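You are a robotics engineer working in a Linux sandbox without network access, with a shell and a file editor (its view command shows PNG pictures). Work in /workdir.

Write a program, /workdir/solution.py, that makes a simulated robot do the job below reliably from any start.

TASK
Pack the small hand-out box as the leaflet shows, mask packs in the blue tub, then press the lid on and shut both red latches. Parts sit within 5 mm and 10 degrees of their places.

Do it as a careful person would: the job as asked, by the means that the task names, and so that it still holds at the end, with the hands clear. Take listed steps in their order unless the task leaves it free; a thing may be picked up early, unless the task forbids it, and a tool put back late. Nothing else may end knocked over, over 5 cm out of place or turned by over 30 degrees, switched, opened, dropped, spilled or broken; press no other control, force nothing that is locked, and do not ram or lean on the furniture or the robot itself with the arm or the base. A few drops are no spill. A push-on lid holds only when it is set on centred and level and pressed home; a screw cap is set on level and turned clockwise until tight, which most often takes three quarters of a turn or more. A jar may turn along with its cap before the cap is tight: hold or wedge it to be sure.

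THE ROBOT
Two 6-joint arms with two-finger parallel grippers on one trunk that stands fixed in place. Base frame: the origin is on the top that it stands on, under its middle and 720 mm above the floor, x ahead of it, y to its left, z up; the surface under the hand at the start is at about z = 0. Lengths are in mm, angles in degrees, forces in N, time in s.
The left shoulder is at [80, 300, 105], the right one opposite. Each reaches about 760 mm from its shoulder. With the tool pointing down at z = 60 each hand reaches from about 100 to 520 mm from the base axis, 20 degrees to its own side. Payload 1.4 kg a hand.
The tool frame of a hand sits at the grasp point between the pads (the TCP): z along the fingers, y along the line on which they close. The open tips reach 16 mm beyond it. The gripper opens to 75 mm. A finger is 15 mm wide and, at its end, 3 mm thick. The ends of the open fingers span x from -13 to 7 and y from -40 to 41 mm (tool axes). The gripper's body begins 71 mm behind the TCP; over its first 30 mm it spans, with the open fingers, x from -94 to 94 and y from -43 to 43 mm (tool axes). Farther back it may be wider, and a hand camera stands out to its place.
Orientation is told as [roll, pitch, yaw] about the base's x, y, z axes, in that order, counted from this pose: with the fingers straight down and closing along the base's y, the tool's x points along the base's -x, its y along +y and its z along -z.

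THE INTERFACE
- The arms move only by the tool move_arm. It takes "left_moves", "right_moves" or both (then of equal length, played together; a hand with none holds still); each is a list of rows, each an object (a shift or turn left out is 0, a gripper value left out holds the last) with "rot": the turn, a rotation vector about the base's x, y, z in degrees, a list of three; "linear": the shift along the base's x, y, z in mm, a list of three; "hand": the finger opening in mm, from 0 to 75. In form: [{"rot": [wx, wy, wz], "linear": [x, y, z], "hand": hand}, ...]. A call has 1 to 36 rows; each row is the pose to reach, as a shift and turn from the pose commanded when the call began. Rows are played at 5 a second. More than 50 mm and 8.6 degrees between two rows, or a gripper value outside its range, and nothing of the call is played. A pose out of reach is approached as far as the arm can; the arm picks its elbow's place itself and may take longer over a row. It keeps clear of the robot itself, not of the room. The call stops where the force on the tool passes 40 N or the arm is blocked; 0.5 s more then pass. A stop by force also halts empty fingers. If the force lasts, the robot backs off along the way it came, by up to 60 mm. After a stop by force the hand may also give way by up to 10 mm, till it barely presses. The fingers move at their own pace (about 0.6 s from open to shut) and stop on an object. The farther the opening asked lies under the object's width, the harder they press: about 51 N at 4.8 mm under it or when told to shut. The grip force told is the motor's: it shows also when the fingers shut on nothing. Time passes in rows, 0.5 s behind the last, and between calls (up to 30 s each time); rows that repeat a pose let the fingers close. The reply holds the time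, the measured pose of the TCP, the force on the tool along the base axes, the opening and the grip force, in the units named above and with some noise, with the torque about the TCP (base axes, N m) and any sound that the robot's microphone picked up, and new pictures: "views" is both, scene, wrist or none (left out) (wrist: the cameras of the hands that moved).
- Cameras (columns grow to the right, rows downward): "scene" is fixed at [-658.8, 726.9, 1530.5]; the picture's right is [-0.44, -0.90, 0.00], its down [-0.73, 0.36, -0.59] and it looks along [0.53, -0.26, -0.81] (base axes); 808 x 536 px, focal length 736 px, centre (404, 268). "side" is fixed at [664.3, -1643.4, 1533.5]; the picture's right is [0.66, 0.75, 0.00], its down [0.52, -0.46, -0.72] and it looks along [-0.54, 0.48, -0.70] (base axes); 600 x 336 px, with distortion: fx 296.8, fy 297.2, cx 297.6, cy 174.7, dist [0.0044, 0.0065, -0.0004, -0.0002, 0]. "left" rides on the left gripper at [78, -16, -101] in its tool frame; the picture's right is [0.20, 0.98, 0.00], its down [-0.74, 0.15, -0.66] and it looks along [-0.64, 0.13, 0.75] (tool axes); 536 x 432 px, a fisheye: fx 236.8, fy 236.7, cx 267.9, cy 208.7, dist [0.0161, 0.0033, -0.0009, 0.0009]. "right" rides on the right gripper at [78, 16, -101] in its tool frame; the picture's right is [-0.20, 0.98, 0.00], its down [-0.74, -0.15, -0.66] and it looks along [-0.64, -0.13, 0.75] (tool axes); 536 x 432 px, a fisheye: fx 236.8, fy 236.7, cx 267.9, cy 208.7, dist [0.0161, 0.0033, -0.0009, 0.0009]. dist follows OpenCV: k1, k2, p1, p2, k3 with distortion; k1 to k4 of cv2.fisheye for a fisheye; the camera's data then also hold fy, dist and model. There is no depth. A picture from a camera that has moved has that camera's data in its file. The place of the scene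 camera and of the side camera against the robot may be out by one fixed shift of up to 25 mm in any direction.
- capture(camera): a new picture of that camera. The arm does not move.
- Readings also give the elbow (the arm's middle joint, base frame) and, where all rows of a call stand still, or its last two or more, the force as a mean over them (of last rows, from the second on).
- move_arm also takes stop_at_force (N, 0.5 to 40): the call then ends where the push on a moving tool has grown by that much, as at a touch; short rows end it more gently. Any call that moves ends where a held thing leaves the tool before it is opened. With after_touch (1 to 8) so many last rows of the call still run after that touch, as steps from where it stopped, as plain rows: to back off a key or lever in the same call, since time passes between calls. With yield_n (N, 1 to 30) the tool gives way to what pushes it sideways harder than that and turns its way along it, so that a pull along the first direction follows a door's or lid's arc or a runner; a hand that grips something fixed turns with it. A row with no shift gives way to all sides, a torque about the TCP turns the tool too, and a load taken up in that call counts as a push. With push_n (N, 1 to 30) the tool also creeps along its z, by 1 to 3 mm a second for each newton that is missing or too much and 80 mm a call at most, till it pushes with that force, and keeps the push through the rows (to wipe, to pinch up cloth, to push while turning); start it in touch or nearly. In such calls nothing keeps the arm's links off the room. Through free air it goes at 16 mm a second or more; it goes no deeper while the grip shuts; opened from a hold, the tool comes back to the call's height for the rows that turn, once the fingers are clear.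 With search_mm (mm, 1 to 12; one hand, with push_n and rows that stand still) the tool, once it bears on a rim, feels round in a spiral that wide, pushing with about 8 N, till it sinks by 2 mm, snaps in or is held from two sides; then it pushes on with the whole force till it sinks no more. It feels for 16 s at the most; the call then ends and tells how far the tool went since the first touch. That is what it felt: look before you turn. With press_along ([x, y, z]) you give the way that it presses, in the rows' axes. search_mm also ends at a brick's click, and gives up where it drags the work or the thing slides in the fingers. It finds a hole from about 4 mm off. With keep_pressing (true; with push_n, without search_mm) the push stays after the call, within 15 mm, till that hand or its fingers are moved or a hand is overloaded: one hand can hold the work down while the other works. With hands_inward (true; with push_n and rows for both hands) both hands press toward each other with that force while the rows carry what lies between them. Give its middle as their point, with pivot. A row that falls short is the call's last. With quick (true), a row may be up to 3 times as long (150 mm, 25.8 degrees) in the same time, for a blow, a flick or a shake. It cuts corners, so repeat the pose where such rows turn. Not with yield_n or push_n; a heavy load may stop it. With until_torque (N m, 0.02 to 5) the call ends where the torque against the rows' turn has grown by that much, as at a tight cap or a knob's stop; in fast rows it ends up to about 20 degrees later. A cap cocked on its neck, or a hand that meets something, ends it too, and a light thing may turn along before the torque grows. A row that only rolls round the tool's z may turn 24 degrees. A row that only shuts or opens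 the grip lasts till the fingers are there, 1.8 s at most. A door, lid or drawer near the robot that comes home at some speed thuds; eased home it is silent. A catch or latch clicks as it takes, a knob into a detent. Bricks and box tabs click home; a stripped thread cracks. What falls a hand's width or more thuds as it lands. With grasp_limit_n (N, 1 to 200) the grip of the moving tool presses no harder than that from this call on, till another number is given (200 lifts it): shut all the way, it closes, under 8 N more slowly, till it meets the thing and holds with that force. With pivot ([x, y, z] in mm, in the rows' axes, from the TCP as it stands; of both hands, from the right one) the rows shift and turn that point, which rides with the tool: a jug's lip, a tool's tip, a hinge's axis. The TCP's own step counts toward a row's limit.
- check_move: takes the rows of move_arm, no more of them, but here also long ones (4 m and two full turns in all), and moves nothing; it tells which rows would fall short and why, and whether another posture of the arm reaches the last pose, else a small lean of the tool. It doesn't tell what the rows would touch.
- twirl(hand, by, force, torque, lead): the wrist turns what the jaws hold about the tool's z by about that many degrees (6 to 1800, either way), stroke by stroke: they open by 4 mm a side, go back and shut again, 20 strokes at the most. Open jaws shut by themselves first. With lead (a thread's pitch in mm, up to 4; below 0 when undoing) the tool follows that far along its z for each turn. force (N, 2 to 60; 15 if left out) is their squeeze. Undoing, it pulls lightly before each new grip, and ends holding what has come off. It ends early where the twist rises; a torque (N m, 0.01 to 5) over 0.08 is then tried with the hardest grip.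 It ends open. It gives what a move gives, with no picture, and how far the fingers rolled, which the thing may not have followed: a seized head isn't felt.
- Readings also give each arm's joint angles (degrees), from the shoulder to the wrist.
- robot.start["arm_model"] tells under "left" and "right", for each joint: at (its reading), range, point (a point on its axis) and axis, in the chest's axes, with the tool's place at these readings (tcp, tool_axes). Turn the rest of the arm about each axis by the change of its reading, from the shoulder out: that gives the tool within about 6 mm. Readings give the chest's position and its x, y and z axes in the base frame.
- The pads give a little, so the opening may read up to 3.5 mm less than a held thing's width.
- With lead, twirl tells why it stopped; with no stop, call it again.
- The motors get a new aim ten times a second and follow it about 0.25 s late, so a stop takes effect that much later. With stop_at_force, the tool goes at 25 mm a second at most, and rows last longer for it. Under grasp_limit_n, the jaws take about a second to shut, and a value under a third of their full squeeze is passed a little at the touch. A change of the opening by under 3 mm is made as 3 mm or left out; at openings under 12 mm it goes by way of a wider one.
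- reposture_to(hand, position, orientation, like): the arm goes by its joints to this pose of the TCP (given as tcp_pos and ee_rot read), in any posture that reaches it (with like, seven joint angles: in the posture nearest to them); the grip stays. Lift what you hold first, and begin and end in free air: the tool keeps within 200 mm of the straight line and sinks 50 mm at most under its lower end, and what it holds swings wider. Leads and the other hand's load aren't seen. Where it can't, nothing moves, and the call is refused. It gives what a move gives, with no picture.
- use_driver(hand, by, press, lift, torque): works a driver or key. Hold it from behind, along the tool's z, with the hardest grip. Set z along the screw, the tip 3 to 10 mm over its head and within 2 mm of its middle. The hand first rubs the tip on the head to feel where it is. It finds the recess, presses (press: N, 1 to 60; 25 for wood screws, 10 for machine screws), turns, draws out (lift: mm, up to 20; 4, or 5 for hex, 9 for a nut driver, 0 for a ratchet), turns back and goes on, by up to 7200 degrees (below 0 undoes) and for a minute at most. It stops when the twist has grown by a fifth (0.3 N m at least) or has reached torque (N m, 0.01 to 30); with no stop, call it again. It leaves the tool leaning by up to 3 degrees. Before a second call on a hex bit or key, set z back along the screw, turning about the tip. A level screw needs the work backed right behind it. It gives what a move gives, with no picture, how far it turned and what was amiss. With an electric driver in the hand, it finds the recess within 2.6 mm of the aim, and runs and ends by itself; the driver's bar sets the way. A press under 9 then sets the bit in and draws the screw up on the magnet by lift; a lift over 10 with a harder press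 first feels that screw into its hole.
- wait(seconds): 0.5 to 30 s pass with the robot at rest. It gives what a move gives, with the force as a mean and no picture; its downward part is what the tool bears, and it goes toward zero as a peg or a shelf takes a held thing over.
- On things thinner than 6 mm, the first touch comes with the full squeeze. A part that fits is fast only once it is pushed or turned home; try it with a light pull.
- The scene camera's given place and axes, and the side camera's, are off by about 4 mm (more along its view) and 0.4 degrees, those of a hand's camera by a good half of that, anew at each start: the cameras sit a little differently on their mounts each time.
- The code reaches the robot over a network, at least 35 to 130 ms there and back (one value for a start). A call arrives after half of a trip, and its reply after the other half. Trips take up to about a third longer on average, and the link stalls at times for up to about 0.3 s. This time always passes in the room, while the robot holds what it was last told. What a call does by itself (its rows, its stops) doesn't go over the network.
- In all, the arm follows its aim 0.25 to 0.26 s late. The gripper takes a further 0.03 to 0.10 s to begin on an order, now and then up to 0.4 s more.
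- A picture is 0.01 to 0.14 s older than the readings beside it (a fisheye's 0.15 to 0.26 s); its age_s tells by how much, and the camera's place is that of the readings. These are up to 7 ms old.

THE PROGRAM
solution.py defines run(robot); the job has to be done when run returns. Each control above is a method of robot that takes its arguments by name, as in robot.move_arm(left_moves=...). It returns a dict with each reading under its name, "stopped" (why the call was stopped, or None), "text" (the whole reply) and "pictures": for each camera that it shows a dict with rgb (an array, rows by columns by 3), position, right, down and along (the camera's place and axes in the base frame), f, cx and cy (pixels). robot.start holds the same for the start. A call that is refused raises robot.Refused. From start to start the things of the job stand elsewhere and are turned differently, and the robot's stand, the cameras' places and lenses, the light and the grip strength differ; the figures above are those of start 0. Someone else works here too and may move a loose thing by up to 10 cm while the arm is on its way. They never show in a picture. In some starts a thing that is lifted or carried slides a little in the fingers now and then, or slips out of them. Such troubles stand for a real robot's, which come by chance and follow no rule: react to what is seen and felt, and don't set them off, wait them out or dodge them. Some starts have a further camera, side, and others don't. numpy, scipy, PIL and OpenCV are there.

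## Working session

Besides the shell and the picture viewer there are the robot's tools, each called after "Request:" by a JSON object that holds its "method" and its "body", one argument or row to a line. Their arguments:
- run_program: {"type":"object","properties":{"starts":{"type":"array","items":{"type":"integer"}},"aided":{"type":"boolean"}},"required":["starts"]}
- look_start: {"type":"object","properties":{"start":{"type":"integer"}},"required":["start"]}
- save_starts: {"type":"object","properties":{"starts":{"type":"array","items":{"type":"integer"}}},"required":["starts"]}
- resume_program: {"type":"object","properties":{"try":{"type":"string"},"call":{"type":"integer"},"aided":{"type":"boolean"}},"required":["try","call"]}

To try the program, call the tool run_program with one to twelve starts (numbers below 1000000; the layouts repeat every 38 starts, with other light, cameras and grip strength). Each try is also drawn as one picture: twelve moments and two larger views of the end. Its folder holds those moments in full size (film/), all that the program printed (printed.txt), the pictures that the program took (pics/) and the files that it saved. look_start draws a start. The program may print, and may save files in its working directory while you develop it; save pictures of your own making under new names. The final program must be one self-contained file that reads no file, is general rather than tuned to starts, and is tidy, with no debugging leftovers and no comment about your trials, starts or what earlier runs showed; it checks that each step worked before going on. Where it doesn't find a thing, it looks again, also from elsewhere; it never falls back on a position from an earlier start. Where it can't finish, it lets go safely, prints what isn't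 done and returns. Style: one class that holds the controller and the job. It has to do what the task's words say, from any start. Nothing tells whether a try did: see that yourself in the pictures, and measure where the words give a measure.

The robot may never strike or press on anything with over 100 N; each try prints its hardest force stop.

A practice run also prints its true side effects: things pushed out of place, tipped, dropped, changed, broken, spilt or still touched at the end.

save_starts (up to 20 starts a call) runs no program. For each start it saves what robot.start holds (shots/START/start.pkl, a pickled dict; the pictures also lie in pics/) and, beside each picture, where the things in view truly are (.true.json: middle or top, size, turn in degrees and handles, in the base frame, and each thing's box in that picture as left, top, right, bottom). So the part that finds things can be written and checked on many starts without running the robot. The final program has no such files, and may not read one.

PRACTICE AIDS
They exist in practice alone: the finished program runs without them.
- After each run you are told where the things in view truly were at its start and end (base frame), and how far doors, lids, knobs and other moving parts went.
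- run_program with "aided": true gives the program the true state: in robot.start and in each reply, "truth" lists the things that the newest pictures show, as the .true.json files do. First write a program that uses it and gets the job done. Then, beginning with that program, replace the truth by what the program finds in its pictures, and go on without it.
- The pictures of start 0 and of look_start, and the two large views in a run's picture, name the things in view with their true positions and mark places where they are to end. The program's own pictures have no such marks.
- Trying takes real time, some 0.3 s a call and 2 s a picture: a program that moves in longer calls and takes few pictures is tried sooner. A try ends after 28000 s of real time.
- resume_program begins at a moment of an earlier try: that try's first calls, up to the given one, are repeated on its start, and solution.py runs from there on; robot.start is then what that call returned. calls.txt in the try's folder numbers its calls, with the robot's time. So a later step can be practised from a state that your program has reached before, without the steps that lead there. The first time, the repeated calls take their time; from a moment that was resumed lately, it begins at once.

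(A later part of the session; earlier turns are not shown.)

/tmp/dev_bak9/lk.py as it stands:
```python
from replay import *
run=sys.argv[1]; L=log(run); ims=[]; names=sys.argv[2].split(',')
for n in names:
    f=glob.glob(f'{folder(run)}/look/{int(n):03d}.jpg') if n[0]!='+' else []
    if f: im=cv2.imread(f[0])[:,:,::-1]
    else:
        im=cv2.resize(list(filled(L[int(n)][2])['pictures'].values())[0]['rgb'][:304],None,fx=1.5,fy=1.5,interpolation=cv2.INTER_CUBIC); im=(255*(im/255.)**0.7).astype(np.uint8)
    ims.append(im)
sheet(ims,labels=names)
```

```bash
cd /workdir/dev; cat see.py
```

```text
from shapes import *

# ---------------------------------------------------------------- pictures

ROWS = 304
# How a colour stands out, told from a pixel's tones: red, green, blue and grey, each against its surroundings.
CONTRASTS = {GREY: lambda R, G, B, Y: Y, DARK: lambda R, G, B, Y: -Y, LIGHT: lambda R, G, B, Y: 3 * Y,
             BLUE: lambda R, G, B, Y: B - R, ORANGE: lambda R, G, B, Y: R - B, RED: lambda R, G, B, Y: R - G,
             GREEN: lambda R, G, B, Y: G - R - 2 * np.maximum(B - G, 0)}
# The brightness at which a pixel begins to count for a thing of each colour, and at which it counts in full.
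SHADES = {GREEN: (0.15, 0.3), BLUE: (0.4, 0.6), DARK: (0.65, 0.45), ORANGE: (0.25, 0.45), RED: (-1, 0)}


def hull(V, eye):
    """Those of the points V that make their outline as seen from eye, in order."""
    d = unit(V.mean(0) - eye)
    u = unit(np.cross(d, (0.31, 0.52, 0.8)))
    Q = (V - eye) @ np.column_stack([u, np.cross(d, u), d])
    order = cv2.convexHull((1000 * Q[:, :2] / np.maximum(Q[:, 2:], 1)).astype(np.float32), returnPoints=False).ravel()
    return np.r_[order, order[0]]


def spread(V, order, step):
    """Evenly spaced places along a polyline: the two ends of each one's segment and its share of it."""
    a, b = order[:-1], order[1:]
    length = norm(V[b] - V[a])
    run = np.r_[0, np.cumsum(length)]
    n = max(1, int(run[-1] / step))
    s = (np.arange(n) + 0.5) * run[-1] / n
    k = np.searchsorted(run, s) - 1
    return a[k], b[k], ((s - run[k]) / length[k])[:, None]


def sample(image, uv):
    uv = uv.astype(np.float32)
    if uv.ndim == 2:
        return sample(image, uv[:, None])[:, 0]
    return cv2.remap(image, uv[..., 0], uv[..., 1], cv2.INTER_LINEAR, borderMode=cv2.BORDER_CONSTANT)


def behind(eye, P, T, blocks, spare):
    """For each point and each of the blocks at T: whether the block hides it, with so much to spare."""
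    start = apply(inv(T), eye)
    ray = apply(inv(T), P) - start + 1e-6
    ends = (np.array(blocks)[None] - start) / ray[:, None, None]
    enter, leave = ends.min(2).max(2), ends.max(2).min(2)
    return (enter < leave) & (enter > 0) & (enter < (1 - spare / norm(ray))[:, None])


def ramp(x, low, high):
    return np.clip((x - low) / (high - low), 0, 1)


def stand_out(tones, colour):
    return CONTRASTS[colour](*np.moveaxis(tones, -1, 0))


class Shot:
    """A hand camera's picture: its lens, its colour maps and the arm's readings."""

    def __init__(self, hand, reply):
        pic = reply['pictures'][hand]
        self.hand, self.width = hand, reply[hand + '_width']
        self.q = ik(hand, read_pose(reply, hand))
        self.limbs = limbs(hand, read_pose(reply, hand))[:1] + limbs(other(hand), read_pose(reply, other(hand)))
        self.focal, self.centre = np.array([pic['f'], pic['fy']]), np.array([pic['cx'], pic['cy']])
        self.dist = np.r_[np.array(pic['dist'])[::-1], 1]
        self.rgb = pic['rgb'][:ROWS]
        self.slack = np.zeros(6)
        self.glare = cv2.blur(self.rgb[..., 1], (7, 7))
        self.T = self.tool = self.clear = self.light = self.tones = self.hues = None

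    def pixels(self, Q):
        r = np.hypot(Q[..., 0], Q[..., 1]) + 1e-9
        angle = np.arctan2(r, Q[..., 2])
        bent = angle * np.polyval(self.dist, np.minimum(angle * angle, 2.5))
        return Q[..., :2] * (bent / r)[..., None] * self.focal + self.centre

    def project(self, P):
        return self.pixels((P - self.T[:3, 3]) @ self.T[:3, :3])

    def sees(self, uv):
        return sample(self.clear, uv) > 0.9

    def paint(self, image, V, value):
        """Fills the outline of a convex body in an image."""
        a, b, f = spread(V, hull(V, self.T[:3, 3]), 2.0)
        cv2.fillPoly(image, [self.project(V[a] + (V[b] - V[a]) * f).astype(np.int32)], value)

    def mask_hand(self):
        """Marks the pixels that lie in the lens's circle and not on the hand."""
        hidden = np.zeros(self.rgb.shape[:2], np.uint8)
        for V in [finger(self.width, s, k) for s in (1, -1) for k in range(3)] + [corners(slab(-90, 10, -48, 48, -75, -60))]:
            self.paint(hidden, apply(self.tool, V), 1)
        clear = np.zeros_like(hidden)
        cv2.circle(clear, tuple(self.centre.astype(int)), 260, 1, -1)
        clear[:2] = clear[-2:] = 0
        self.clear = (clear * (1 - cv2.dilate(hidden, np.ones((9, 9), np.uint8)))).astype(np.float32)

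    def table_colours(self):
        x, y = np.meshgrid(np.arange(100, 520, 12.0), np.arange(-450, 600, 12.0))
        uv = self.project(np.c_[x.ravel(), y.ravel(), np.zeros(x.size)])
        uv = uv[self.sees(uv)]
        return sample(cv2.blur(self.rgb, (3, 3)), uv).astype(float) if len(uv) else np.zeros((0, 3))

    def develop(self, tint):
        """Contrast maps to find edges in, and maps of how much each pixel looks like each kind of thing."""
        image = cv2.GaussianBlur(self.rgb.astype(np.float32), (0, 0), 0.7) / tint.astype(np.float32)
        level = np.percentile(image.mean(2)[self.clear > 0], 75)
        R, G, B = cv2.split(image / np.float32(level))
        Y = self.light = (R + G + B) / 3
        near, wide = cv2.GaussianBlur(Y, (0, 0), 3) + 0.1, cv2.GaussianBlur(Y, (0, 0), 10) + 0.1
        self.tones = np.dstack([R / near, G / near, B / near, Y / wide])
        u, v = (R - G) / (Y + 0.05), (G - B) / (Y + 0.05)
        blue = ramp(-u, 0.08, 0.22) * ramp(-v, 0.03, 0.13)
        self.hues = {GREEN: ramp(-u, 0.15, 0.35) * ramp(v, 0, 0.12), BLUE: blue, DARK: blue,
                     ORANGE: ramp(u, 0.25, 0.45) * ramp(v, 0.17, 0.32), RED: ramp(R - G - Y / 10, 0.02, 0.1) * ramp(0.4 * u - v, 0.02, 0.08)}

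    def patch(self, colour):
        return self.hues[colour] * ramp(self.light, *SHADES[colour])

    def contrast(self, colour, uv, n, half, offsets):
        """How much each offset along n looks like the end of a patch of that colour or, with a half width, like a bright strip."""
        def at(o):
            return uv[:, None] + n[:, None] * o[..., None]

        def fall(o):
            inner, outer = sample(self.tones, at(o - 0.8)), sample(self.tones, at(o + 0.8))
            return stand_out(inner, colour) - stand_out(outer, colour), (inner - outer)[..., :3]

        offsets = np.broadcast_to(offsets, (len(uv), len(offsets)))
        if half.max() > 0:
            half = np.maximum(half, 1.2)[:, None]
            return np.sqrt(np.maximum(fall(offsets + half)[0], 0) * np.maximum(-fall(offsets - half)[0], 0))
        found, change = fall(offsets)
        if colour in (DARK, LIGHT):
            return np.maximum(found, 0)
        return np.maximum(found, 0) + 0.35 * norm(change) * sample(self.hues[colour], at(offsets - 2.2))


# ---------------------------------------------------------------- what is where

# An arm's errors: joint zeros, shift and tilt of its foot, the camera's mount, sag, joint gains.
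ARM_SPREAD = np.array([1, 1, 1.2, 4, 3, 2.5] + [15, 10, 10, 0.7, 0.8] + [2.6, 2.6, 2.6, 0.25, 0.25, 0.25] + [0.1, 0.1, 0.35] + [0.006] * 6)
ARM_MEAN = np.array([0, 0.4, -0.6, 0, 0, 0] + [0, 0, -2, 0, -0.7] + [0, 0, 0, -0.1, -0.2, 0] + [-0.03, 0.03, 0.3]
                    + [-0.004, -0.001, 0.006, -0.002, 0.005, -0.001])
# What changes in them from one posture to the next.
ARM_DRIFT = np.array([0.06, 0.06, 0.08, 0.15, 0.15, 0.15] + [0.4, 0.4, 0.3] + [0] * 17)
MOUNT = slice(11, 17)
NA = len(ARM_SPREAD)
SLACK = np.array([0.5, 0.5, 0.5, 0.15, 0.15, 0.15])
STANDING = np.array([12, 12, 0.3, 0.15, 0.15, 8])
EDGE_NOISE = 1.3


def joint_terms(q):
    """How each of the zeros, sags and gains bears on each joint."""
    lean, fore, pitch = np.radians([q[1], q[1] + q[2] - 90, q[1] + q[2] + q[3] - 180])
    wrist = -1.7 * np.sin(pitch)
    elbow = 4.9 * np.cos(fore - 0.24) + wrist
    sag = np.zeros((6, 3))
    sag[1, 0], sag[2, 1], sag[3, 2] = 8.5 * np.sin(lean) + elbow - 8.5, elbow - 5, wrist
    return np.hstack([np.eye(6), np.zeros((6, 11)), sag, np.diag(q - (0, 25, 73, 80, 90, 0))])


def pivoted(T, about):
    """The nudges of T for shifts and for turns about a point, as columns."""
    A = np.eye(6)
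    A[:3, 3:] = np.radians(np.cross(np.eye(3), T[:3, 3] - about)).T
    return A


class Thing:
    """Something of the job. T is its pose in the base frame, or in the tool frame of its holder."""

    def __init__(self, kind, T):
        self.kind, self.T = kind, T
        self.holder = self.grip = None
        self.packed = self.knocked = False
        self.marks, self.solids, self.clear_solids = MARKS[kind], SOLIDS[kind], CLEAR_SOLIDS.get(kind, [])
        self.bounds, self.tries = BOUNDS[kind], dict.fromkeys(SIDE, 0)

    def middle(self):
        return apply(self.T, MIDDLE[self.kind])

    def top(self):
        return apply(self.T, corners(self.bounds))[:, 2].max()

    def fallen(self):
        return self.T[2, 2] < 0.75

    def swings(self):
        """Whether it may turn between the pads. Small things only slide down, unless they have met something."""
        return self.knocked or self.kind in ('tub', 'lid')

    def play(self):
        """How much it is likely to move between the pads from one look to the next."""
        return np.array((1.2, 0.2, 1.4, 0.3, 1.4, 0.3) if self.swings() else (0.25, 0.1, 1.4, 0.15, 0.5, 0.15))


class Scene:
    """One joint estimate of the arms' errors and the things' poses, fitted to edges in the pictures."""

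    def __init__(self, start):
        self.errors = {hand: ARM_MEAN for hand in SIDE}
        self.mount, self.tint, self.greys = {}, {}, {hand: [] for hand in SIDE}
        for hand in SIDE:
            pic = start['pictures'][hand]
            axes = Rotation.from_matrix(np.column_stack([pic['right'], pic['down'], pic['along']])).as_matrix()
            self.mount[hand] = inv(read_pose(start, hand)) @ pose(pic['position'], axes)
        self.things, self.wall = [], 630
        self.cov = np.diag(np.tile(ARM_SPREAD, 2) ** 2)
        for hand in SIDE:
            A = np.zeros((3, 2 * NA))
            A[:, self.columns(hand)] = self.sensitivity(hand, ik(hand, polar(hand, 0, 340, 130)), np.eye(4))[:3]
            A[:, self.columns(hand)[MOUNT]] = 0
            self.cov = np.linalg.inv(np.linalg.inv(self.cov) + A.T @ A / 5.0 ** 2)

    def columns(self, what):
        if isinstance(what, str):
            return NA * list(SIDE).index(what) + np.arange(NA)
        return 2 * NA + 6 * self.things.index(what) + np.arange(6)

    def add(self, kind, T, spread_=STANDING):
        thing = Thing(kind, T)
        self.things.append(thing)
        self.cov = np.pad(self.cov, (0, 6))
        self.doubt(thing, spread_)
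        return thing

    def remove(self, thing):
        columns = self.columns(thing)
        self.cov = np.delete(np.delete(self.cov, columns, 0), columns, 1)
        self.things.remove(thing)

    def doubt(self, what, by, anew=False):
        columns = self.columns(what)
        if anew:
            self.cov[columns] = self.cov[:, columns] = 0
        self.cov[columns, columns] += np.square(by)

    def loosen(self, things, by, about):
        """Allows that the things have moved as one, by a shift and a turn about a point."""
        A = np.zeros((len(self.cov), 6))
        for thing in things:
            A[self.columns(thing)] = pivoted(thing.T, about)
        self.cov = self.cov + (A * np.square(by)) @ A.T

    def tie(self, thing, frame, place):
        """A thing stands at a place on a frame: it is as level as that, and from now on it moves with the frame."""
        thing.T = nudge(place, np.clip(gap(thing.T, place), -3, 3) * (1, 1, 0, 0, 0, 1))
        A = np.eye(len(self.cov))
        A[self.columns(thing)] = pivoted(thing.T, frame.T[:3, 3]) @ A[self.columns(frame)]
        self.cov = A @ self.cov @ A.T
        self.doubt(thing, (1, 1, 0.3, 0.4, 0.3, 0.7))

    def foot(self, hand):
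        e, at = self.errors[hand], pose(shoulder(hand))
        return nudge(at, np.r_[e[6:11], 0]) @ inv(at)

    def true_pose(self, hand, q):
        """Where the tool really is when its joints read q."""
        return self.foot(hand) @ fk(hand, q + joint_terms(q) @ self.errors[hand])

    def joints_for(self, hand, T):
        """What the joints read when the tool really is at T."""
        true = ik(hand, inv(self.foot(hand)) @ T)
        return true - joint_terms(true - self.errors[hand][:6]) @ self.errors[hand]

    def sensitivity(self, hand, q, mount):
        """The nudge of a frame on the tool for each of the arm's errors."""
        terms = joint_terms(q)
        points, axes, tool = chain(hand, q + terms @ self.errors[hand])
        at, R = apply(tool, mount[:3, 3]), tool[:3, :3]
        A = np.vstack([np.radians(np.cross(axes, at - points)).T, axes.T]) @ terms
        A[:3, 6:9], A[3:5, 9:11] = np.eye(3), np.eye(2)
        A[:3, 9:11] = np.radians(np.cross(np.eye(3)[:2], at - points[0])).T
        A[:3, 11:14] = A[3:, 14:17] = R
        return A

    def aim(self, shot):
        shot.tool = nudge(self.true_pose(shot.hand, shot.q), shot.slack)
        shot.T = shot.tool @ nudge(self.mount[shot.hand], self.errors[shot.hand][MOUNT])

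    def shot(self, hand, reply):
        shot = Shot(hand, reply)
        self.aim(shot)
        shot.mask_hand()
        colours = shot.table_colours()
        colours = colours[(colours.min(1) > 50) & (colours.max(1) < 250)]
        self.greys[hand].append(colours[::4] / colours[::4].mean(1, keepdims=True))
        greys = np.vstack(self.greys[hand][:12])
        shot.develop(np.median(greys, 0) if len(greys) > 30 else np.ones(3))
        return shot

    def place(self, thing, shot):
        return shot.tool @ thing.T if thing.holder else thing.T

    def hidden(self, shot, P, owner):
        """Which of the points lie behind an arm or a thing. Each is on the thing that owner tells.
        The clear box hides what stands behind it, but not what is in it."""
        eye = shot.T[:3, 3]
        out = np.any([behind(eye, P, T, blocks, 1).any(1) for T, blocks in shot.limbs], 0)
        for k, thing in enumerate(self.things):
            if thing.holder in (None, shot.hand):
                T = self.place(thing, shot)
                covered = behind(eye, P, T, thing.solids + thing.clear_solids, np.where(owner == k, 12, 1))
                within = np.all(np.abs(apply(inv(T), P))[:, :2] < thing.bounds[1, :2], 1) & (thing.kind == 'box')
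                covered[(owner == k) | within, len(thing.solids):] = False
                out |= covered.any(1)
        return out

    def edges(self, shot, things):
        """Points along the things' marks that the shot can show, with the direction across each mark."""
        eye, parts = shot.T[:3, 3], []
        for thing in things:
            T = self.place(thing, shot)
            local = apply(inv(T), eye)
            if thing.holder not in (None, shot.hand) or norm(local) > (800 if thing.kind == 'box' else 650):
                continue
            for k, (colour, half, V, facing) in enumerate(thing.marks):
                if half < 0 and shot.width > 1:
                    continue
                order = np.arange(len(V)) if half else hull(V, local)
                a, b, f = spread(V, order, 3.0 if colour == ORANGE or half < 0 else 6.0)
                P = V[a] + (V[b] - V[a]) * f
                across = unit(np.cross(V[b] - V[a], P - local))
                if np.sum(across * (P - V.mean(0))) < 0:
                    across = -across
                part = np.c_[P, apply(T, P), across @ T[:3, :3].T,
                             np.tile((self.things.index(thing), colour, half, k), (len(P), 1)), a, b, f]
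                parts.append(part[np.sum(unit(P * facing) * unit(local - P), 1) > 0.36] if facing else part)
        E = np.vstack(parts) if parts else np.zeros((0, 16))
        if len(E):
            uv = shot.project(E[:, 3:6])
            washed_out = np.isin(E[:, 10], (GREY, LIGHT)) & (sample(shot.glare, uv) > 246)
            E = E[shot.sees(uv) & ~washed_out | (E[:, 11] < 0)]
        if len(E):
            E = E[~self.hidden(shot, E[:, 3:6], E[:, 9])]
        uv = shot.project(E[:, 3:6])
        step = shot.project(E[:, 3:6] + E[:, 6:9]) - uv
        return dict(local=E[:, :3], P=E[:, 3:6], across=E[:, 6:9], owner=E[:, 9].astype(int), colour=E[:, 10].astype(int),
                    uv=uv, n=unit(step), scale=norm(step), half=E[:, 11] * norm(step), mark=E[:, 12].astype(int), abf=E[:, 13:])

    def responses(self, shot, e, offsets):
        out = np.zeros((len(e['uv']), len(offsets)), np.float32)
        for colour, strip in set(zip(e['colour'], e['half'] > 0)):
            k = (e['colour'] == colour) & ((e['half'] > 0) == strip)
            out[k] = shot.contrast(colour, e['uv'][k], e['n'][k], e['half'][k], offsets)
        return out

    def measure(self, shot, things, reach):
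        """Each edge point with how far off the picture shows it (pixels) and how clearly."""
        e = self.edges(shot, things)
        offsets = np.arange(-reach, reach + 0.1, 0.5)
        found = self.responses(shot, e, offsets)
        rows, last = np.arange(len(found)), len(offsets) - 2
        k = np.clip(np.argmax(found * np.exp(-(offsets / reach) ** 2), 1), 1, last)
        for _ in range(2):
            k = np.clip(k + np.sign(found[rows, k + 1] - found[rows, k]).clip(0).astype(int) - (found[rows, k - 1] > found[rows, k]), 1, last)
        a, b, c = found[rows, k - 1], found[rows, k], found[rows, k + 1]
        e['off'] = offsets[k] + 0.5 * np.clip(0.5 * (a - c) / np.minimum(a - 2 * b + c, -1e-6), -1, 1)
        e['clarity'] = ramp(b, 0.025, np.where(e['colour'] == GREY, 0.08, 0.16)) * (b >= np.maximum(a, c))
        e['good'] = e['clarity'] * ramp(np.abs(e['off']) / np.maximum(e['scale'], 1.2), 1.6, 0.8)
        return e

    def slopes(self, e, about):
        """Pixels that each edge point moves across its mark for a nudge about a point."""
        g = e['across'] * e['scale'][:, None]
        return np.hstack([g, np.radians(np.cross(e['P'] - about, g))])

    def jacobian(self, shot, e):
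        """Pixels that each edge point moves for each unknown; the last six columns are for the shot's own slack."""
        J = np.zeros((len(e['uv']), len(self.cov) + 6))
        arm = self.columns(shot.hand)
        J[:, arm] = -self.slopes(e, shot.T[:3, 3]) @ self.sensitivity(shot.hand, shot.q, self.mount[shot.hand])
        J[:, -6:] = -self.slopes(e, shot.tool[:3, 3])
        for owner in np.unique(e['owner']):
            thing, k = self.things[owner], np.flatnonzero(e['owner'] == owner)
            slopes = self.slopes(e, self.place(thing, shot)[:3, 3])[k]
            if thing.holder:
                slopes = (slopes.reshape(-1, 3) @ shot.tool[:3, :3]).reshape(-1, 6)
                J[np.ix_(k, np.setdiff1d(np.arange(J.shape[1]), arm[MOUNT]))] = 0
            J[np.ix_(k, self.columns(thing))] = slopes
        return J

    def shift(self, step):
        for hand in SIDE:
            self.errors[hand] = self.errors[hand] + step[self.columns(hand)]
        for thing in self.things:
            thing.T = nudge(thing.T, step[self.columns(thing)])

    def state(self):
        return dict(self.errors), list(self.things), [thing.T for thing in self.things], self.cov.copy()

    def restore(self, state):
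        self.errors, self.things, self.cov = dict(state[0]), list(state[1]), state[3].copy()
        for thing, T in zip(self.things, state[2]):
            thing.T = T

    def seek(self, shot, things):
        """Searches all that is still in doubt for the best match with one picture, and goes there."""
        self.aim(shot)
        e = self.edges(shot, things)
        if len(e['uv']) < 12:
            return
        offsets = np.arange(-40, 40.1, 0.5)
        found = np.minimum(self.responses(shot, e, offsets), np.where(e['colour'] == GREY, 0.15, 0.4)[:, None])
        found = cv2.GaussianBlur(found, (0, 1), 2.5)
        found[:, [0, -1]] = 0
        L = np.linalg.cholesky(self.cov)
        A = self.jacobian(shot, e)[:, :-6] @ L
        V = np.linalg.eigh(A.T @ A)[1][:, -8:]
        rng, rows, moves = np.random.default_rng(0), np.arange(len(found)), (A @ V).T

        def cost(tries):
            at = np.clip(np.round(2 * (tries @ moves - offsets[0])).astype(int), 0, len(offsets) - 1)
            return 0.05 * np.sum(tries ** 2, 1) - found[rows, at].sum(1)

        tries = np.vstack([np.zeros(8), rng.normal(size=(5000, 8))])
        for width in 0.55 ** np.arange(1, 8):
            best = tries[np.argsort(np.concatenate([cost(part) for part in np.array_split(tries, 20)]))[:40]]
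            tries = np.vstack([best, best[rng.integers(0, 40, 1500)] + rng.normal(size=(1500, 8)) * width])
        self.shift(L @ V @ best[0])
        self.aim(shot)

    def fit(self, shots, things, reaches=(5, 4, 3, 3), keep=True):
        """Draws the estimate toward the pictures. With keep, what they tell is also counted as known from now on."""
        prior = np.linalg.inv(self.cov)
        n = len(prior)
        moved = np.concatenate([np.zeros(n)] + [shot.slack for shot in shots])
        for reach in reaches:
            H = np.zeros((len(moved), len(moved)))
            H[:n, :n], H[n:, n:] = prior, np.diag(np.tile(SLACK, len(shots)) ** -2)
            pull = -H @ moved
            for i, shot in enumerate(shots):
                self.aim(shot)
                e = shot.e = self.measure(shot, things, reach)
                J, k = self.jacobian(shot, e), np.r_[:n, n + 6 * i + np.arange(6)]
                weight = e['w'] = e['clarity'] / (1 + (e['off'] / (0.45 * reach)) ** 2) ** 2 / EDGE_NOISE ** 2
                H[np.ix_(k, k)] += J.T @ (J * weight[:, None])
                pull[k] += J.T @ (weight * e['off'])
            step = np.linalg.solve(H, pull)
            moved += step
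            self.shift(step)
            for i, shot in enumerate(shots):
                shot.slack = moved[n + 6 * i:n + 6 * i + 6].copy()
                self.aim(shot)
        if keep:
            self.cov = np.linalg.inv(H)[:n, :n]

    def support(self, shots, thing):
        """The share of a thing's edge points that the pictures bear out, and how many of them they could show."""
        found = [self.measure(shot, [thing], 3) for shot in shots]
        good = np.concatenate([e['good'] for e in found])
        return good.sum() / max(len(good), 1), len(good)

    def snap(self, shots, thing, axes, reaches=(8, 5, 3, 3)):
        """Draws one thing alone toward the pictures. The columns of axes are the nudges that it may take, each as large
        as is likely. Returns how much the pictures speak for the pose that it comes to."""
        moved = np.zeros(axes.shape[1])
        for reach in reaches:
            H, pull, evidence = np.eye(len(moved)), -moved, 0
            for shot in shots:
                e = self.measure(shot, [thing], reach)
                J = self.slopes(e, self.place(thing, shot)[:3, 3])
                J = (J.reshape(-1, 3) @ (shot.tool[:3, :3] if thing.holder else np.eye(3))).reshape(-1, 6) @ axes
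                weight = e['clarity'] / (1 + (e['off'] / (0.45 * reach)) ** 2) ** 2 / EDGE_NOISE ** 2
                H, pull = H + J.T @ (J * weight[:, None]), pull + J.T @ (weight * e['off'])
                evidence += np.sum((e['good'] - 0.45) * np.minimum(e['scale'], 1.5))
            step = np.linalg.solve(H, pull)
            moved, thing.T = moved + step, nudge(thing.T, axes @ step)
        return evidence - 0.5 * moved @ moved
```

```bash
cd /workdir/dev; cat lk.py t75.py replay.py; python3 lk.py 047_start308 280,+280,281,+281
```

```text
from replay import *
run=sys.argv[1]; L=log(run); ims=[]; names=[n for n in sys.argv[2].split(',') if L[int(n)][2]['pictures']]
for n in names:
    f=glob.glob(f'{folder(run)}/look/{int(n):03d}.jpg') if n[0]!='+' else []
    if f: im=cv2.imread(f[0])[:,:,::-1]
    else:
        im=cv2.resize(list(filled(L[int(n)][2])['pictures'].values())[0]['rgb'][:304],None,fx=1.5,fy=1.5,interpolation=cv2.INTER_CUBIC); im=(255*(im/255.)**0.7).astype(np.uint8)
    ims.append(im)
sheet(ims,labels=names)
from replay import *
ims=[]
for n in (280,302,310,336):
    sc,(shot,)=snap('042_start165',n); lid=sc.things[0]; was=lid.T
    sc.doubt(lid,(3,3,.3,.1,.1,.8)); lost=sc.follow(shot,None)
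    print(n,[np.round(s,2).tolist() for s in shot.shares.values()],bool(lost),gap(lid.T,was))
    for turn in turns('lid'):
        ex=lid.T@turn@HINGE
        if norm(ex[:3,3]-shot.tool[:3,3])<150:
            h,a,s=sc.sight_latch(shot,ex); print('   latch',a,(inv(ex)@h)[:3,3],round(s,2))
    ims.append(overlay(sc,shot))
sheet(ims)
from devrun import *
import glob, sys
def sheet(ims, name='a', cols=2, labels=None):
    ims=[np.ascontiguousarray(i) for i in ims]
    if labels is not None:
        for i,l in zip(ims,labels): cv2.putText(i,str(l),(4,18),0,0.55,(255,255,0),2)
    while len(ims)%cols: ims.append(np.zeros_like(ims[0]))
    cv2.imwrite('/workdir/v/'+name+'.png',np.vstack([np.hstack(ims[i:i+cols]) for i in range(0,len(ims),cols)])[:,:,::-1])
def folder(run): return glob.glob(f'/workdir/runs/{run}')[0]
def log(run):
    out={}; files=sorted(f for f in glob.glob(folder(run)+'/pics/*.png') if os.path.basename(f)[:3]!='000' and ('left' in f or 'right' in f))
    files.sort(key=lambda f:int(os.path.basename(f).split('_')[0]))
    with open(folder(run)+'/log.pkl','rb') as f:
        while True:
            try: n,name,kw,r=pickle.load(f)
            except EOFError: break
            out[n]=(name,kw,r)
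    need=[p for n in out for c,p in sorted(out[n][2]['pictures'].items()) if c in SIDE]
    for p,f in zip(need[::-1],files[::-1]): p['file']=f
    return out
def filled(r):
    return dict(r,pictures={c:dict(p,rgb=cv2.imread(p['file'])[:,:,::-1]) for c,p in r['pictures'].items() if 'file' in p})
LOUD=[]
class Done(BaseException): pass
class Fake:
    Refused=KeyError; steps=99
    def __init__(s,run,at,until,looked=None):
        s.L,s.calls,s.until,s.cb=log(run),at,until,looked
    def __getattr__(s,name):
        def call(**kw):
            s.calls+=1
            if s.calls>s.until or s.calls not in s.L: raise Done
            return filled(s.L[s.calls][2])
        return call
    def checkpoint(s,job): pass
    def found(s,job,shots): pass
    def write(s,*w):
        if LOUD: print(*w)
    def looked(s,job,shot):
        if s.cb: s.cb(job,shot)
def job_at(run,call,looked=None,until=None):
    at=max(int(os.path.basename(f)[:-4]) for f in glob.glob(folder(run)+'/ck/*.pkl') if int(os.path.basename(f)[:-4])<=call)
    job=Packer.__new__(Packer); job.__dict__.update(load(folder(run)+'/ck/%03d.pkl'%at),robot=Fake(run,at,until or call,looked))
    return job
def rerun(run,call,until,looked=None):
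    job=job_at(run,call,looked,until)
    try: job.run()
    except Done: pass
    return job

_L={}
def snap(run,n):
    """scene as it was when picture n came in, and the shots"""
    if run not in _L: _L[run]=log(run)
    st=load(folder(run)+'/snap/%03d.pkl'%n); r=filled(_L[run][n][2])
    return st['scene'],[st['scene'].shot(h,r) for h in r['pictures'] if h in SIDE]
```

View /workdir/v/a.png

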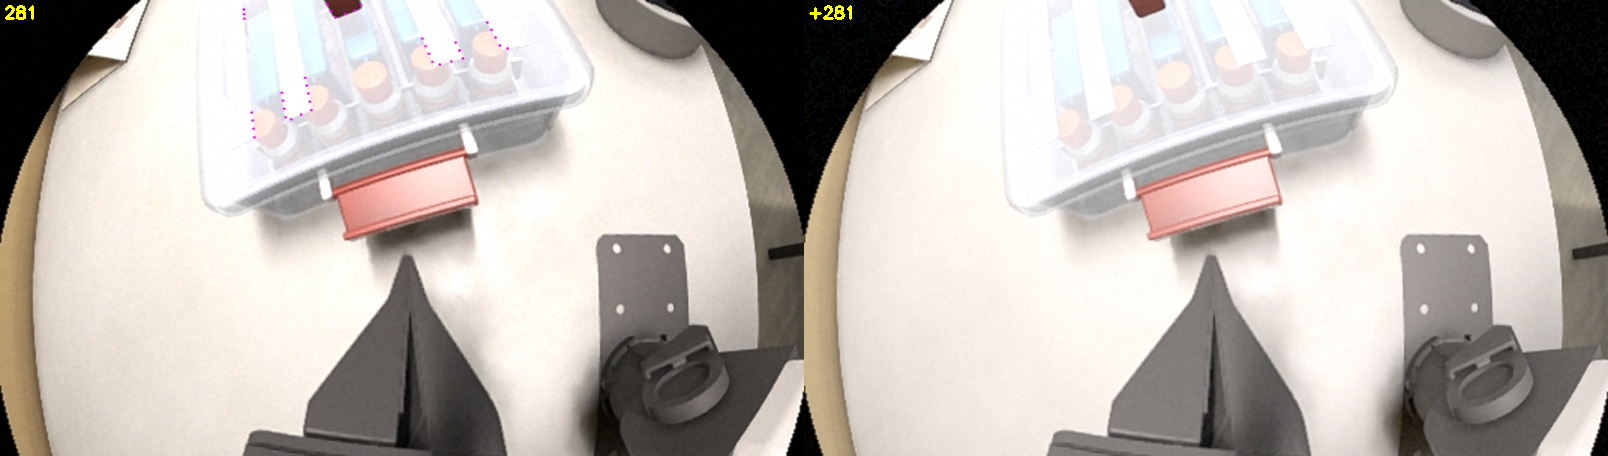

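```bash
cd /workdir/dev; cat find.py
```

```text
from see import *

# ---------------------------------------------------------------- finding things

CELL = 3.0
GRID = np.stack(np.meshgrid(np.arange(0, 790, CELL), np.arange(-790, 950, CELL), indexing='ij'), -1)
# What each kind shows from above: colour, height, half length, half width.
TOPS = {'mask': (GREEN, 56, 49, 8.5), 'wipes': (BLUE, 54, 46, 10), 'bottle': (ORANGE, 59, 9, 9),
        'tub': (DARK, 35, 55, 94), 'lid': (RED, 31, 59, 8.5)}
COUNTS = {'tub': 1, 'lid': 1, 'mask': 5, 'wipes': 5, 'bottle': 5}


def plan_view(shots, images, z, grow=0, grid=GRID):
    """A map of the level z, as images from the shots agree on it."""
    P = np.dstack([grid, np.full(grid.shape[:2], z)])
    total, weights = 0, 0.03
    for shot, image in zip(shots, images):
        uv, away = shot.project(P), norm(P - shot.T[:3, 3])
        weight = sample(shot.clear, uv) * (300 / np.maximum(away, 250)) ** 2 * (shot.T[2, 3] - z) / away
        patch = sample(image * shot.clear, uv)
        if grow:
            patch = cv2.dilate(cv2.blur(patch, (5, 5)), cv2.getStructuringElement(cv2.MORPH_ELLIPSE, (grow, grow)))
        total, weights = total + weight * patch, weights + weight
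    return (total / weights).astype(np.float32)


def peaks(score, yaws, apart, count, least):
    """The best places in the maps that score gives for each of the yaws."""
    best, which, out = np.zeros(GRID.shape[:2]), np.zeros(GRID.shape[:2]), []
    for yaw in yaws:
        found = score(yaw)
        best, which = np.maximum(best, found), np.where(found > best, yaw, which)
    while len(out) < count and best.max() > least:
        at = np.unravel_index(np.argmax(best), best.shape)
        out.append((best[at], flat(*GRID[at], which[at])))
        best[norm(GRID - GRID[at]) < apart] = 0
    return out


def patch_places(shots, colour, z, length, width, count):
    """Places where a rectangle of one colour stands out at the level z."""
    view, yaws = plan_view(shots, [shot.patch(colour) for shot in shots], z), np.arange(0, 180, 180 if length == width else 5)
    n = int((np.hypot(length, width) + 12) / CELL)
    around = np.stack(np.meshgrid(*[np.arange(-n, n + 1) * CELL] * 2, indexing='ij'), -1)

    def score(yaw):
        outside = np.max(np.abs(around @ rz(yaw)[:2, :2]) - (length, width), -1)
        inner, rim = ramp(-outside, 0, 3), ramp(outside, 1, 4) * (outside < 12)
        return cv2.filter2D(view, -1, inner / inner.sum() - 0.7 * rim / rim.sum(), borderType=cv2.BORDER_CONSTANT)

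    return peaks(score, yaws, max(min(length, width) + 12, 0.6 * length), count, 0.15)


def box_places(shots):
    """Places with a red latch at either end."""
    view = cv2.GaussianBlur(plan_view(shots, [shot.patch(RED) for shot in shots], 62, 9), (0, 0), 4)

    def score(yaw):
        a, b = [sample(view, (GRID - GRID[0, 0] + s * 175 * rz(yaw)[:2, 0])[..., ::-1] / CELL) for s in (1, -1)]
        return np.sqrt(a * b)

    return peaks(score, range(0, 180, 2), 50, 3, 0.1)


def coloured(kind):
    """The coloured parts of a kind as convex bodies, each with its colour and the way it faces."""
    return [(colour, np.vstack([V + s * (0.2 + half * UP) for s in (1, -1)]), facing)
            for colour, half, V, facing in MARKS[kind] if colour not in (GREY, LIGHT)]


def skin(kind):
    """Points on the coloured parts of a kind, with the area that each stands for along its normal, and with its colour."""
    rng, parts = np.random.default_rng(0), np.zeros((0, 7))
    for colour, V, facing in coloured(kind):
        body = ConvexHull(V)
        triangles, normals = V[body.simplices], body.equations[:, :3]
        areas = norm(np.cross(triangles[:, 1] - triangles[:, 0], triangles[:, 2] - triangles[:, 0])) / 2
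        areas *= np.sum(normals * (triangles[:, 0] - MIDDLE[kind]) * (facing or 1), 1) > 1
        n = int(np.sqrt(areas.sum()) * 1.2)
        k = np.searchsorted(np.cumsum(areas), (np.arange(n) + 0.5) * areas.sum() / n)
        P = np.sum(rng.dirichlet(np.ones(3), n)[..., None] * triangles[k], 1)
        covered = np.max(parts[:, :3] @ normals.T + body.equations[:, 3], 1) < 1
        parts = np.vstack([parts[~covered], np.c_[P, normals[k] * areas.sum() / n, np.full(n, colour)]])
    return parts


def likeness(shots, news, points, Ts):
    """For each pose of a skin, how much of what is new in the shots it accounts for."""
    P, N, total = carried(Ts, points), carried(Ts, points[:, 3:6]) - Ts[:, None, :3, 3], 0
    for shot, new in zip(shots, news):
        rays, uv = shot.T[:3, 3] - P, shot.project(P)
        uv[..., 1] = uv[..., 1].clip(0, ROWS - 1) + ROWS * points[:, 6]
        seen = np.maximum(np.sum(N * rays, 2), 0) * (300 / norm(rays)) ** 2 / norm(rays)
        total = total + np.sum(sample(np.vstack(new), uv) * seen, 1)
    return total


def laid(kind, T):
    """The pose nearest to T in which a thing rests flat on the table."""
    middle = MIDDLE[kind]
    if kind == 'bottle' and abs(T[2, 2]) < 0.7:
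        T = T @ flat(0, 0, np.degrees(np.arctan2(T[2, 1], T[2, 0])))
    level = T[2, :3] * (np.abs(T[2, :3]) == np.abs(T[2, :3]).max())
    R = Rotation.align_vectors([UP], [T[:3, :3] @ level])[0].as_matrix() @ T[:3, :3]
    return pose(apply(T, middle) * (1, 1, 0) + UP * (np.abs(R[2]) @ (BOUNDS[kind][1] - middle)), R) @ pose(-middle)


class Finder(Scene):
    """A scene that can also find its things."""

    def richest(self, shots, things):
        for shot in shots:
            self.aim(shot)
        counts = [np.sum(self.edges(shot, things)['scale']) for shot in shots]
        return [shots[i] for i in np.argsort(counts)[::-1] if counts[i] > 0]

    def all(self, kind):
        return [thing for thing in self.things if thing.kind == kind]

    def kit(self):
        """The box and all that is packed in it."""
        return self.all('box') + [thing for thing in self.things if thing.packed]

    def shaken(self, by=1.0):
        """Allows that the box has been nudged, with all that is in it."""
        self.loosen(self.kit(), np.multiply(by, (1, 1, 0, 0, 0, 0.3)), self.kit()[0].T[:3, 3])

    def find_wall(self, shots):
        """Finds where the tan wall rises at the table's left end."""
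        grid = np.moveaxis(np.mgrid[100:700:20, 600:1101:5], 0, -1)
        tan = plan_view(shots, [ramp(stand_out(shot.tones, ORANGE), 0.1, 0.3) for shot in shots], 0, grid=grid)
        self.wall = grid[0, np.argmax(np.r_[np.percentile(tan, 70, 0)[:-1], 1] > 0.5), 1]

    def find_box(self, shots):
        """Finds the box, and with it the greater part of the arms' errors. Tells whether it did."""
        before, tried, box = self.state(), [(0.4, None)], self.all('box')[0]
        for _, T in box_places(shots):
            for turn in (0, 180):
                move = T @ flat(0, 0, turn) @ inv(box.T)
                for thing in self.kit():
                    thing.T = move @ thing.T
                self.shaken(15)
                loose, good = self.cov.copy(), self.richest(shots, [box])[:8]
                for shot in good:
                    shot.slack = np.zeros(6)
                    self.seek(shot, [box])
                    if shot is good[0]:
                        self.seek(shot, [box])
                    self.fit([shot], [box], (5, 4, 3), keep=self.support([shot], box)[0] > 0.4)
                self.cov = loose
                self.fit(good, [box], (4, 3), keep=False)
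                tried.append((self.support(good, box)[0], self.state()) if good else tried[0])
                self.restore(before)
            if max(score for score, _ in tried) > 0.6:
                break
        state = max(tried, key=lambda found: found[0])[1]
        self.restore(state or before)
        for shot in shots:
            shot.slack = np.zeros(6)
            self.aim(shot)
        return state is not None

    def clashes(self, thing):
        """Whether a thing would share table room with another."""
        low, high = thing.bounds
        points = apply(thing.T, low + (high - low) * (0.12 + 0.19 * np.indices((5, 5, 5)).reshape(3, -1).T))
        for other in self.things:
            if other is not thing and not other.holder:
                at = apply(inv(other.T), points)
                if np.all((at > other.bounds[0]) & (at < other.bounds[1]), 1).any():
                    return True
        return False

    def find(self, shots, kind, level=0.0):
        """Adds the things of a kind that are still missing, as far as the shots show them standing at a level."""
        missing, found = COUNTS[kind] - len(self.all(kind)), []
        colour, z, length, width = TOPS[kind]
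        for score, T in patch_places(shots, colour, z + level, length, width, 3 * COUNTS[kind] + 2) if missing else []:
            before = self.state()
            thing = self.add(kind, raised(T, level), STANDING / (2, 2, 1, 1, 1, 2))
            good = [] if self.clashes(thing) else self.richest(shots, [thing])[:5]
            if good:
                slack = [shot.slack for shot in good]
                self.fit(good, [thing], (6, 4, 3), keep=False)
                found.append((score + self.support(good, thing)[0], thing.T))
                for shot, old in zip(good, slack):
                    shot.slack = old
            self.restore(before)
        for score, T in sorted(found, key=lambda f: -f[0]):
            if missing and score > 1.2:
                thing = self.add(kind, T)
                if self.clashes(thing):
                    self.remove(thing)
                else:
                    missing -= 1
        for shot in shots:
            self.aim(shot)

    def news(self, shot):
        """For each colour, how much each pixel speaks for a thing that isn't known yet."""
        self.aim(shot)
        sketch, eye = np.zeros(shot.clear.shape, np.uint8), shot.T[:3, 3]
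        for thing in sorted(self.things, key=lambda t: (t.kind not in ('box', 'tub'), -norm(t.T[:3, 3] - eye))):
            for colour, V, facing in coloured(thing.kind):
                if not thing.holder and (not facing or np.max((V * facing) @ apply(inv(thing.T), eye)) > 0):
                    shot.paint(sketch, apply(thing.T, V), BLUE if colour == DARK else colour)
        new = np.zeros((LIGHT,) + sketch.shape, np.float32)
        warm = cv2.morphologyEx(stand_out(shot.tones, ORANGE).clip(0), cv2.MORPH_TOPHAT, np.ones((41, 41), np.uint8))
        for colour, hue in {**shot.hues, ORANGE: ramp(warm, 0.02, 0.3) * (1 - shot.hues[RED])}.items():
            known = cv2.dilate(np.uint8(sketch == (BLUE if colour == DARK else colour)), np.ones((7, 7), np.uint8))
            new[colour] = np.minimum(hue - 0.25, 1 - known) * shot.clear
        return new

    def underneath(self, P):
        """How high the known things stand under each of the points."""
        tops = np.zeros(len(P))
        for thing in self.things:
            if not thing.holder:
                at = apply(inv(thing.T), P * (1, 1, 0) + thing.middle() * UP)
                over = np.all((at > thing.bounds[0] - 15) & (at < thing.bounds[1] + 15), 1)
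                tops = np.maximum(tops, over * thing.top())
        return tops

    def tumble(self, shots, news, kind, seed):
        """The pose that looks most like the shots, of all in which a thing rests with a coloured part near the point seed."""
        rng, points, middle = np.random.default_rng(0), skin(kind), MIDDLE[kind]
        turn = Rotation.concatenate([Rotation.random(1500, rng), Rotation.from_euler('xz', np.c_[
            rng.choice((0, 90), 900), rng.uniform(0, 360, 900)], degrees=True)])
        at = seed + rng.normal(size=(2400, 3)) * (4, 4, 8) + turn.apply(middle - points[rng.integers(len(points), size=2400), :3])
        for width in 0.7 ** np.arange(9):
            Ts = np.tile(np.eye(4), (len(at), 1, 1))
            Ts[:, :3, :3] = turn.as_matrix()
            lowest = at[:, 2] + carried(Ts, corners(BOUNDS[kind]) - middle)[..., 2].min(1)
            at[:, 2] += np.clip(lowest, -3, self.underneath(at) + 2) - lowest
            Ts[:, :3, 3] = at - turn.apply(middle)
            scores = likeness(shots, news, points, Ts)
            best = np.argsort(-scores)[:30]
            k, steps = np.tile(best, 20), rng.normal(size=(600, 6)) * width * (np.arange(600) >= 30)[:, None]
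            turn, at = Rotation.from_rotvec(steps[:, 3:] * 20, degrees=True) * turn[k], at[k] + steps[:, :3] * 9
        return scores[best[0]], Ts[best[0]]

    def spot(self, shots, kind):
        """The pose of a thing of a kind that isn't known yet, however it lies, or None if the shots show no such thing."""
        news, colours, seeds, found = [self.news(shot) for shot in shots], list({part[0] for part in coloured(kind)}), [], [(0, None)]
        for z in range(14, 100, 14):
            view = cv2.GaussianBlur(plan_view(shots, [new[colours].max(0).clip(0) for new in news], z), (0, 0), 2)
            seeds += [(score, T[:3, 3] + UP * z) for score, T in peaks(lambda yaw: view, [0], 60, 9, 0.1)]
        seeds = [s for s in seeds if sum(shot.sees(shot.project(s[1][None]))[0] for shot in shots) > 1]
        self.found = []  #D
        while seeds and len(found) < 5:
            strength, seed = max(seeds, key=lambda s: s[0])
            score, T = self.tumble(shots, news, kind, seed)
            seeds = [s for s in seeds if norm((s[1] - seed)[:2]) > 45]
            thing = self.add(kind, T)
            good = self.richest(shots, [thing])
            self.snap(good, thing, pivoted(T, thing.middle()) * (3, 3, 3, 5, 5, 5))
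            share = self.support(good, thing)[0] if len(good) > 1 else 0
            found.append((score * share * (share > 0.5), thing.T))
            self.found.append((strength, seed, share, score, thing.T))  #D
            self.remove(thing)
        return max(found, key=lambda f: f[0])[1]

    def topsy_turvy(self, shots, pack):
        """Whether a wipes pack is the other way up, with the bold line on its label below the middle.
        If the label can't be read, the pack is taken to be right side up."""
        lead = 0
        for shot in shots:
            eye = unit(apply(inv(pack.T), shot.T[:3, 3]) - MIDDLE['wipes'])
            P = apply(pack.T, [(x, 10.5 * np.sign(eye[1]), 28.6 + z) for z in (-13, -6.5, 6.5, 13) for x in range(-21, 22, 2)])
            uv = shot.project(P)
            if abs(eye[1]) > 0.4 and shot.sees(uv).all() and not self.hidden(shot, P, np.full(len(P), self.things.index(pack))).any():
                lead += np.log(sample(shot.rgb, uv)[:, 0].reshape(4, -1).mean(1) + 1) @ (0.5, -1, 1, -0.5)
        return lead > 0.06 * pack.T[2, 2]

    def enter(self, shots, kind, T):
        """Adds a thing that the shots show near T."""
        thing = self.add(kind, T, np.full(6, 0.1))
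        self.loosen([thing], (3, 3, 3, 4, 4, 4), thing.middle())
        self.fit(shots, self.things)
        if kind == 'wipes' and self.topsy_turvy(shots, thing):
            thing.T = thing.T @ pose((0, 0, 57), rx(180))
            self.doubt(thing, np.full(6, 1.0), anew=True)
        rest = laid(kind, thing.T)
        ends = [(x, 0, z) for x in thing.bounds[:, 0] * (kind != 'bottle') for z in thing.bounds[:, 2]]
        if np.abs(apply(thing.T, ends) - apply(rest, ends))[:, 2].max() < 5.5:
            thing.T = rest
            self.doubt(thing, STANDING / 3, anew=True)
        return thing

    def find_closed(self, shots):
        """Finds the closed box by its lid. Tells whether it did."""
        before, lid = self.state(), self.all('lid')[0]
        self.remove(lid)
        self.find(shots, 'lid', SEAT)
        found = [thing.T @ flat(0, 0, a) for thing in self.all('lid') for a in (0, 180)]
        self.restore(before)
        if found:
            lid.T = min(found, key=lambda T: norm(gap(T, lid.T)))
            self.doubt(lid, STANDING / 2, anew=True)
        return bool(found)

    def match(self, shot, things):
        """Fits the estimate to one picture. Returns for each thing that should show the share of it that does, and how large it is."""
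        shot.slack = np.zeros(6)
        self.seek(shot, things)
        self.fit([shot], things)
        e = self.measure(shot, things, 3)
        return {self.things[k]: (e['good'][e['owner'] == k].mean(), np.sum(e['scale'][e['owner'] == k])) for k in np.unique(e['owner'])}

    def follow(self, shot, unsure):
        """Updates the estimate, but for the unsure things, from a new picture.
        Returns the things that should show and don't, each with how large it should be."""
        self.doubt(shot.hand, ARM_DRIFT)
        box, before, things = self.kit()[0], self.state(), [thing for thing in self.things if thing is not unsure]
        shares = self.match(shot, things)
        share, size = shares.get(box, (1, 0))
        if share < 0.55 and size > 60:
            self.restore(before)
            self.shaken(14)
            shaken = self.state()
            if self.match(shot, things).get(box, (0, 0))[0] > share + 0.15:
                before = shaken
            self.restore(before)
            shares = self.match(shot, things)
        lost = {thing: size for thing, (share, size) in shares.items() if share < 0.3 and size > 14 and not thing.holder}
        shot.shares = shares  #D
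        if lost:
            self.restore(before)
            self.match(shot, [thing for thing in things if thing not in lost])
        return lost

    def slid(self, shot, thing):
        """Checks whether a held thing has slid or swung between the pads, and follows it if so."""
        start, at, tried = thing.T, apply(thing.T, thing.grip.at), []
        swings = range(-48, 49, 8) if thing.swings() else [0]
        for swing, sink in [(0, 0)] + [(a, z) for a in swings for z in (0, 6, 12) if a or z]:
            thing.T = pose(at + UP * sink, ry(swing)) @ pose(-at) @ start
            evidence = self.snap([shot], thing, pivoted(thing.T, at) * 3 * thing.play())
            tried.append((evidence - 3 * bool(swing) - sink / 4, thing.T))
        thing.T = max(tried, key=lambda found: found[0])[1]
        moved = gap(thing.T, start)
        shot.tried = [(round(float(e)), round(gap(T, start)[4])) for e, T in tried]  #D
        if abs(moved[4]) < 5 and norm(moved[:3]) < 4:
            thing.T = start
            return False
        self.doubt(thing, np.full(6, 0.05), anew=True)
        self.loosen([thing], 2 * thing.play(), at)
        return True

    def settle(self, shot, thing, guesses):
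        """Takes the pose near one of the guesses that fits the picture best; the first is the likeliest. Tells whether any fits."""
        tried = []
        self.aim(shot)
        for guess in guesses:
            thing.T = guess
            evidence = self.snap([shot], thing, pivoted(guess, guess[:3, 3]) * (2.5, 2.5, 0.7, 2, 1.5, 2))
            tried.append((evidence - 4 * bool(tried), thing.T))
        thing.T = max(tried, key=lambda found: found[0])[1]
        share, count = self.support([shot], thing)
        shot.tried = [round(float(e)) for e, T in tried], round(float(share), 2), count  #D
        return share > 0.3 or count < 8

    def sight_latch(self, shot, hinge):
        """Where a latch's hinge is, how far the latch is swung up, and the share of it that the picture bears out."""
        def covered(blocks, T):
            mask = np.zeros(shot.clear.shape, np.uint8)
            for block in blocks:
                V = np.vstack([corners(block), corners(block) * (1, 0, 1)])
                cv2.fillConvexPoly(mask, cv2.convexHull((16 * shot.project(apply(T, V))).astype(np.int32)), 1, shift=4)
            return mask > 0

        def match(guess):
            latch = covered(LATCH, hinge @ pose(guess[:3], ry(-guess[3])))
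            lid = covered([slab(110, 154, -50, 50, -4, 8)], hinge @ pose(guess[:3]) @ inv(HINGE))[latch]
            red, clear = shot.hues[RED][latch], shot.clear[latch]
            return np.sum((2 * red - 1 + lid * (1 - red)) * clear) - 50 * np.sum(np.log1p((guess[:3] / (2.5, 2.5, 0.8)) ** 2)), clear.sum()

        guesses = [np.array([x, 0, 0, angle], float) for x in range(-36, 37, 4) for angle in range(-12, 91, 11)]
        found = []
        for best in sorted(guesses, key=lambda guess: -match(guess)[0])[:5]:
            for size in (2, 2, 1, 1, 1, 0.5, 0.5):
                steps = [(x, 0, 0, a) for x in (-1, 0, 1) for a in (-3, 0, 3)] + [(0, 1, 0, 0), (0, -1, 0, 0), (0, 0, 0.5, 0), (0, 0, -0.5, 0)]
                best = max(np.clip(best + size * np.array(steps), (-99, -9, -3, -14), (99, 9, 3, 92)), key=lambda guess: match(guess)[0])
            found.append((*match(best), best))
        score, area, best = max(found, key=lambda f: f[0])
        return hinge @ pose(best[:3]), best[3], (1 + score / max(area, 1)) / 2

    def grasp(self, thing, hand, tool, grip):
        """The pads have closed on a thing: they have centred it and turned it to lie flat on them."""
        T = inv(tool) @ thing.T
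        at, across = apply(T, grip.at), T[:3, :3] @ grip.across
        turn = Rotation.align_vectors([(0, np.sign(across[1]), 0)], [across])[0].as_matrix()
        thing.T, thing.holder, thing.grip = pose(at * (1, 0, 1), turn) @ pose(-at) @ T, hand, grip
        self.doubt(thing, np.full(6, 0.05), anew=True)
        self.loosen([thing], (0.6, 0.4, 1.5, 0.5, 1, 0.5), apply(thing.T, grip.at))

    def release(self, thing, tool, doubt):
        thing.T, thing.holder, thing.knocked = tool @ thing.T, None, False
        self.doubt(thing, doubt, anew=True)
```

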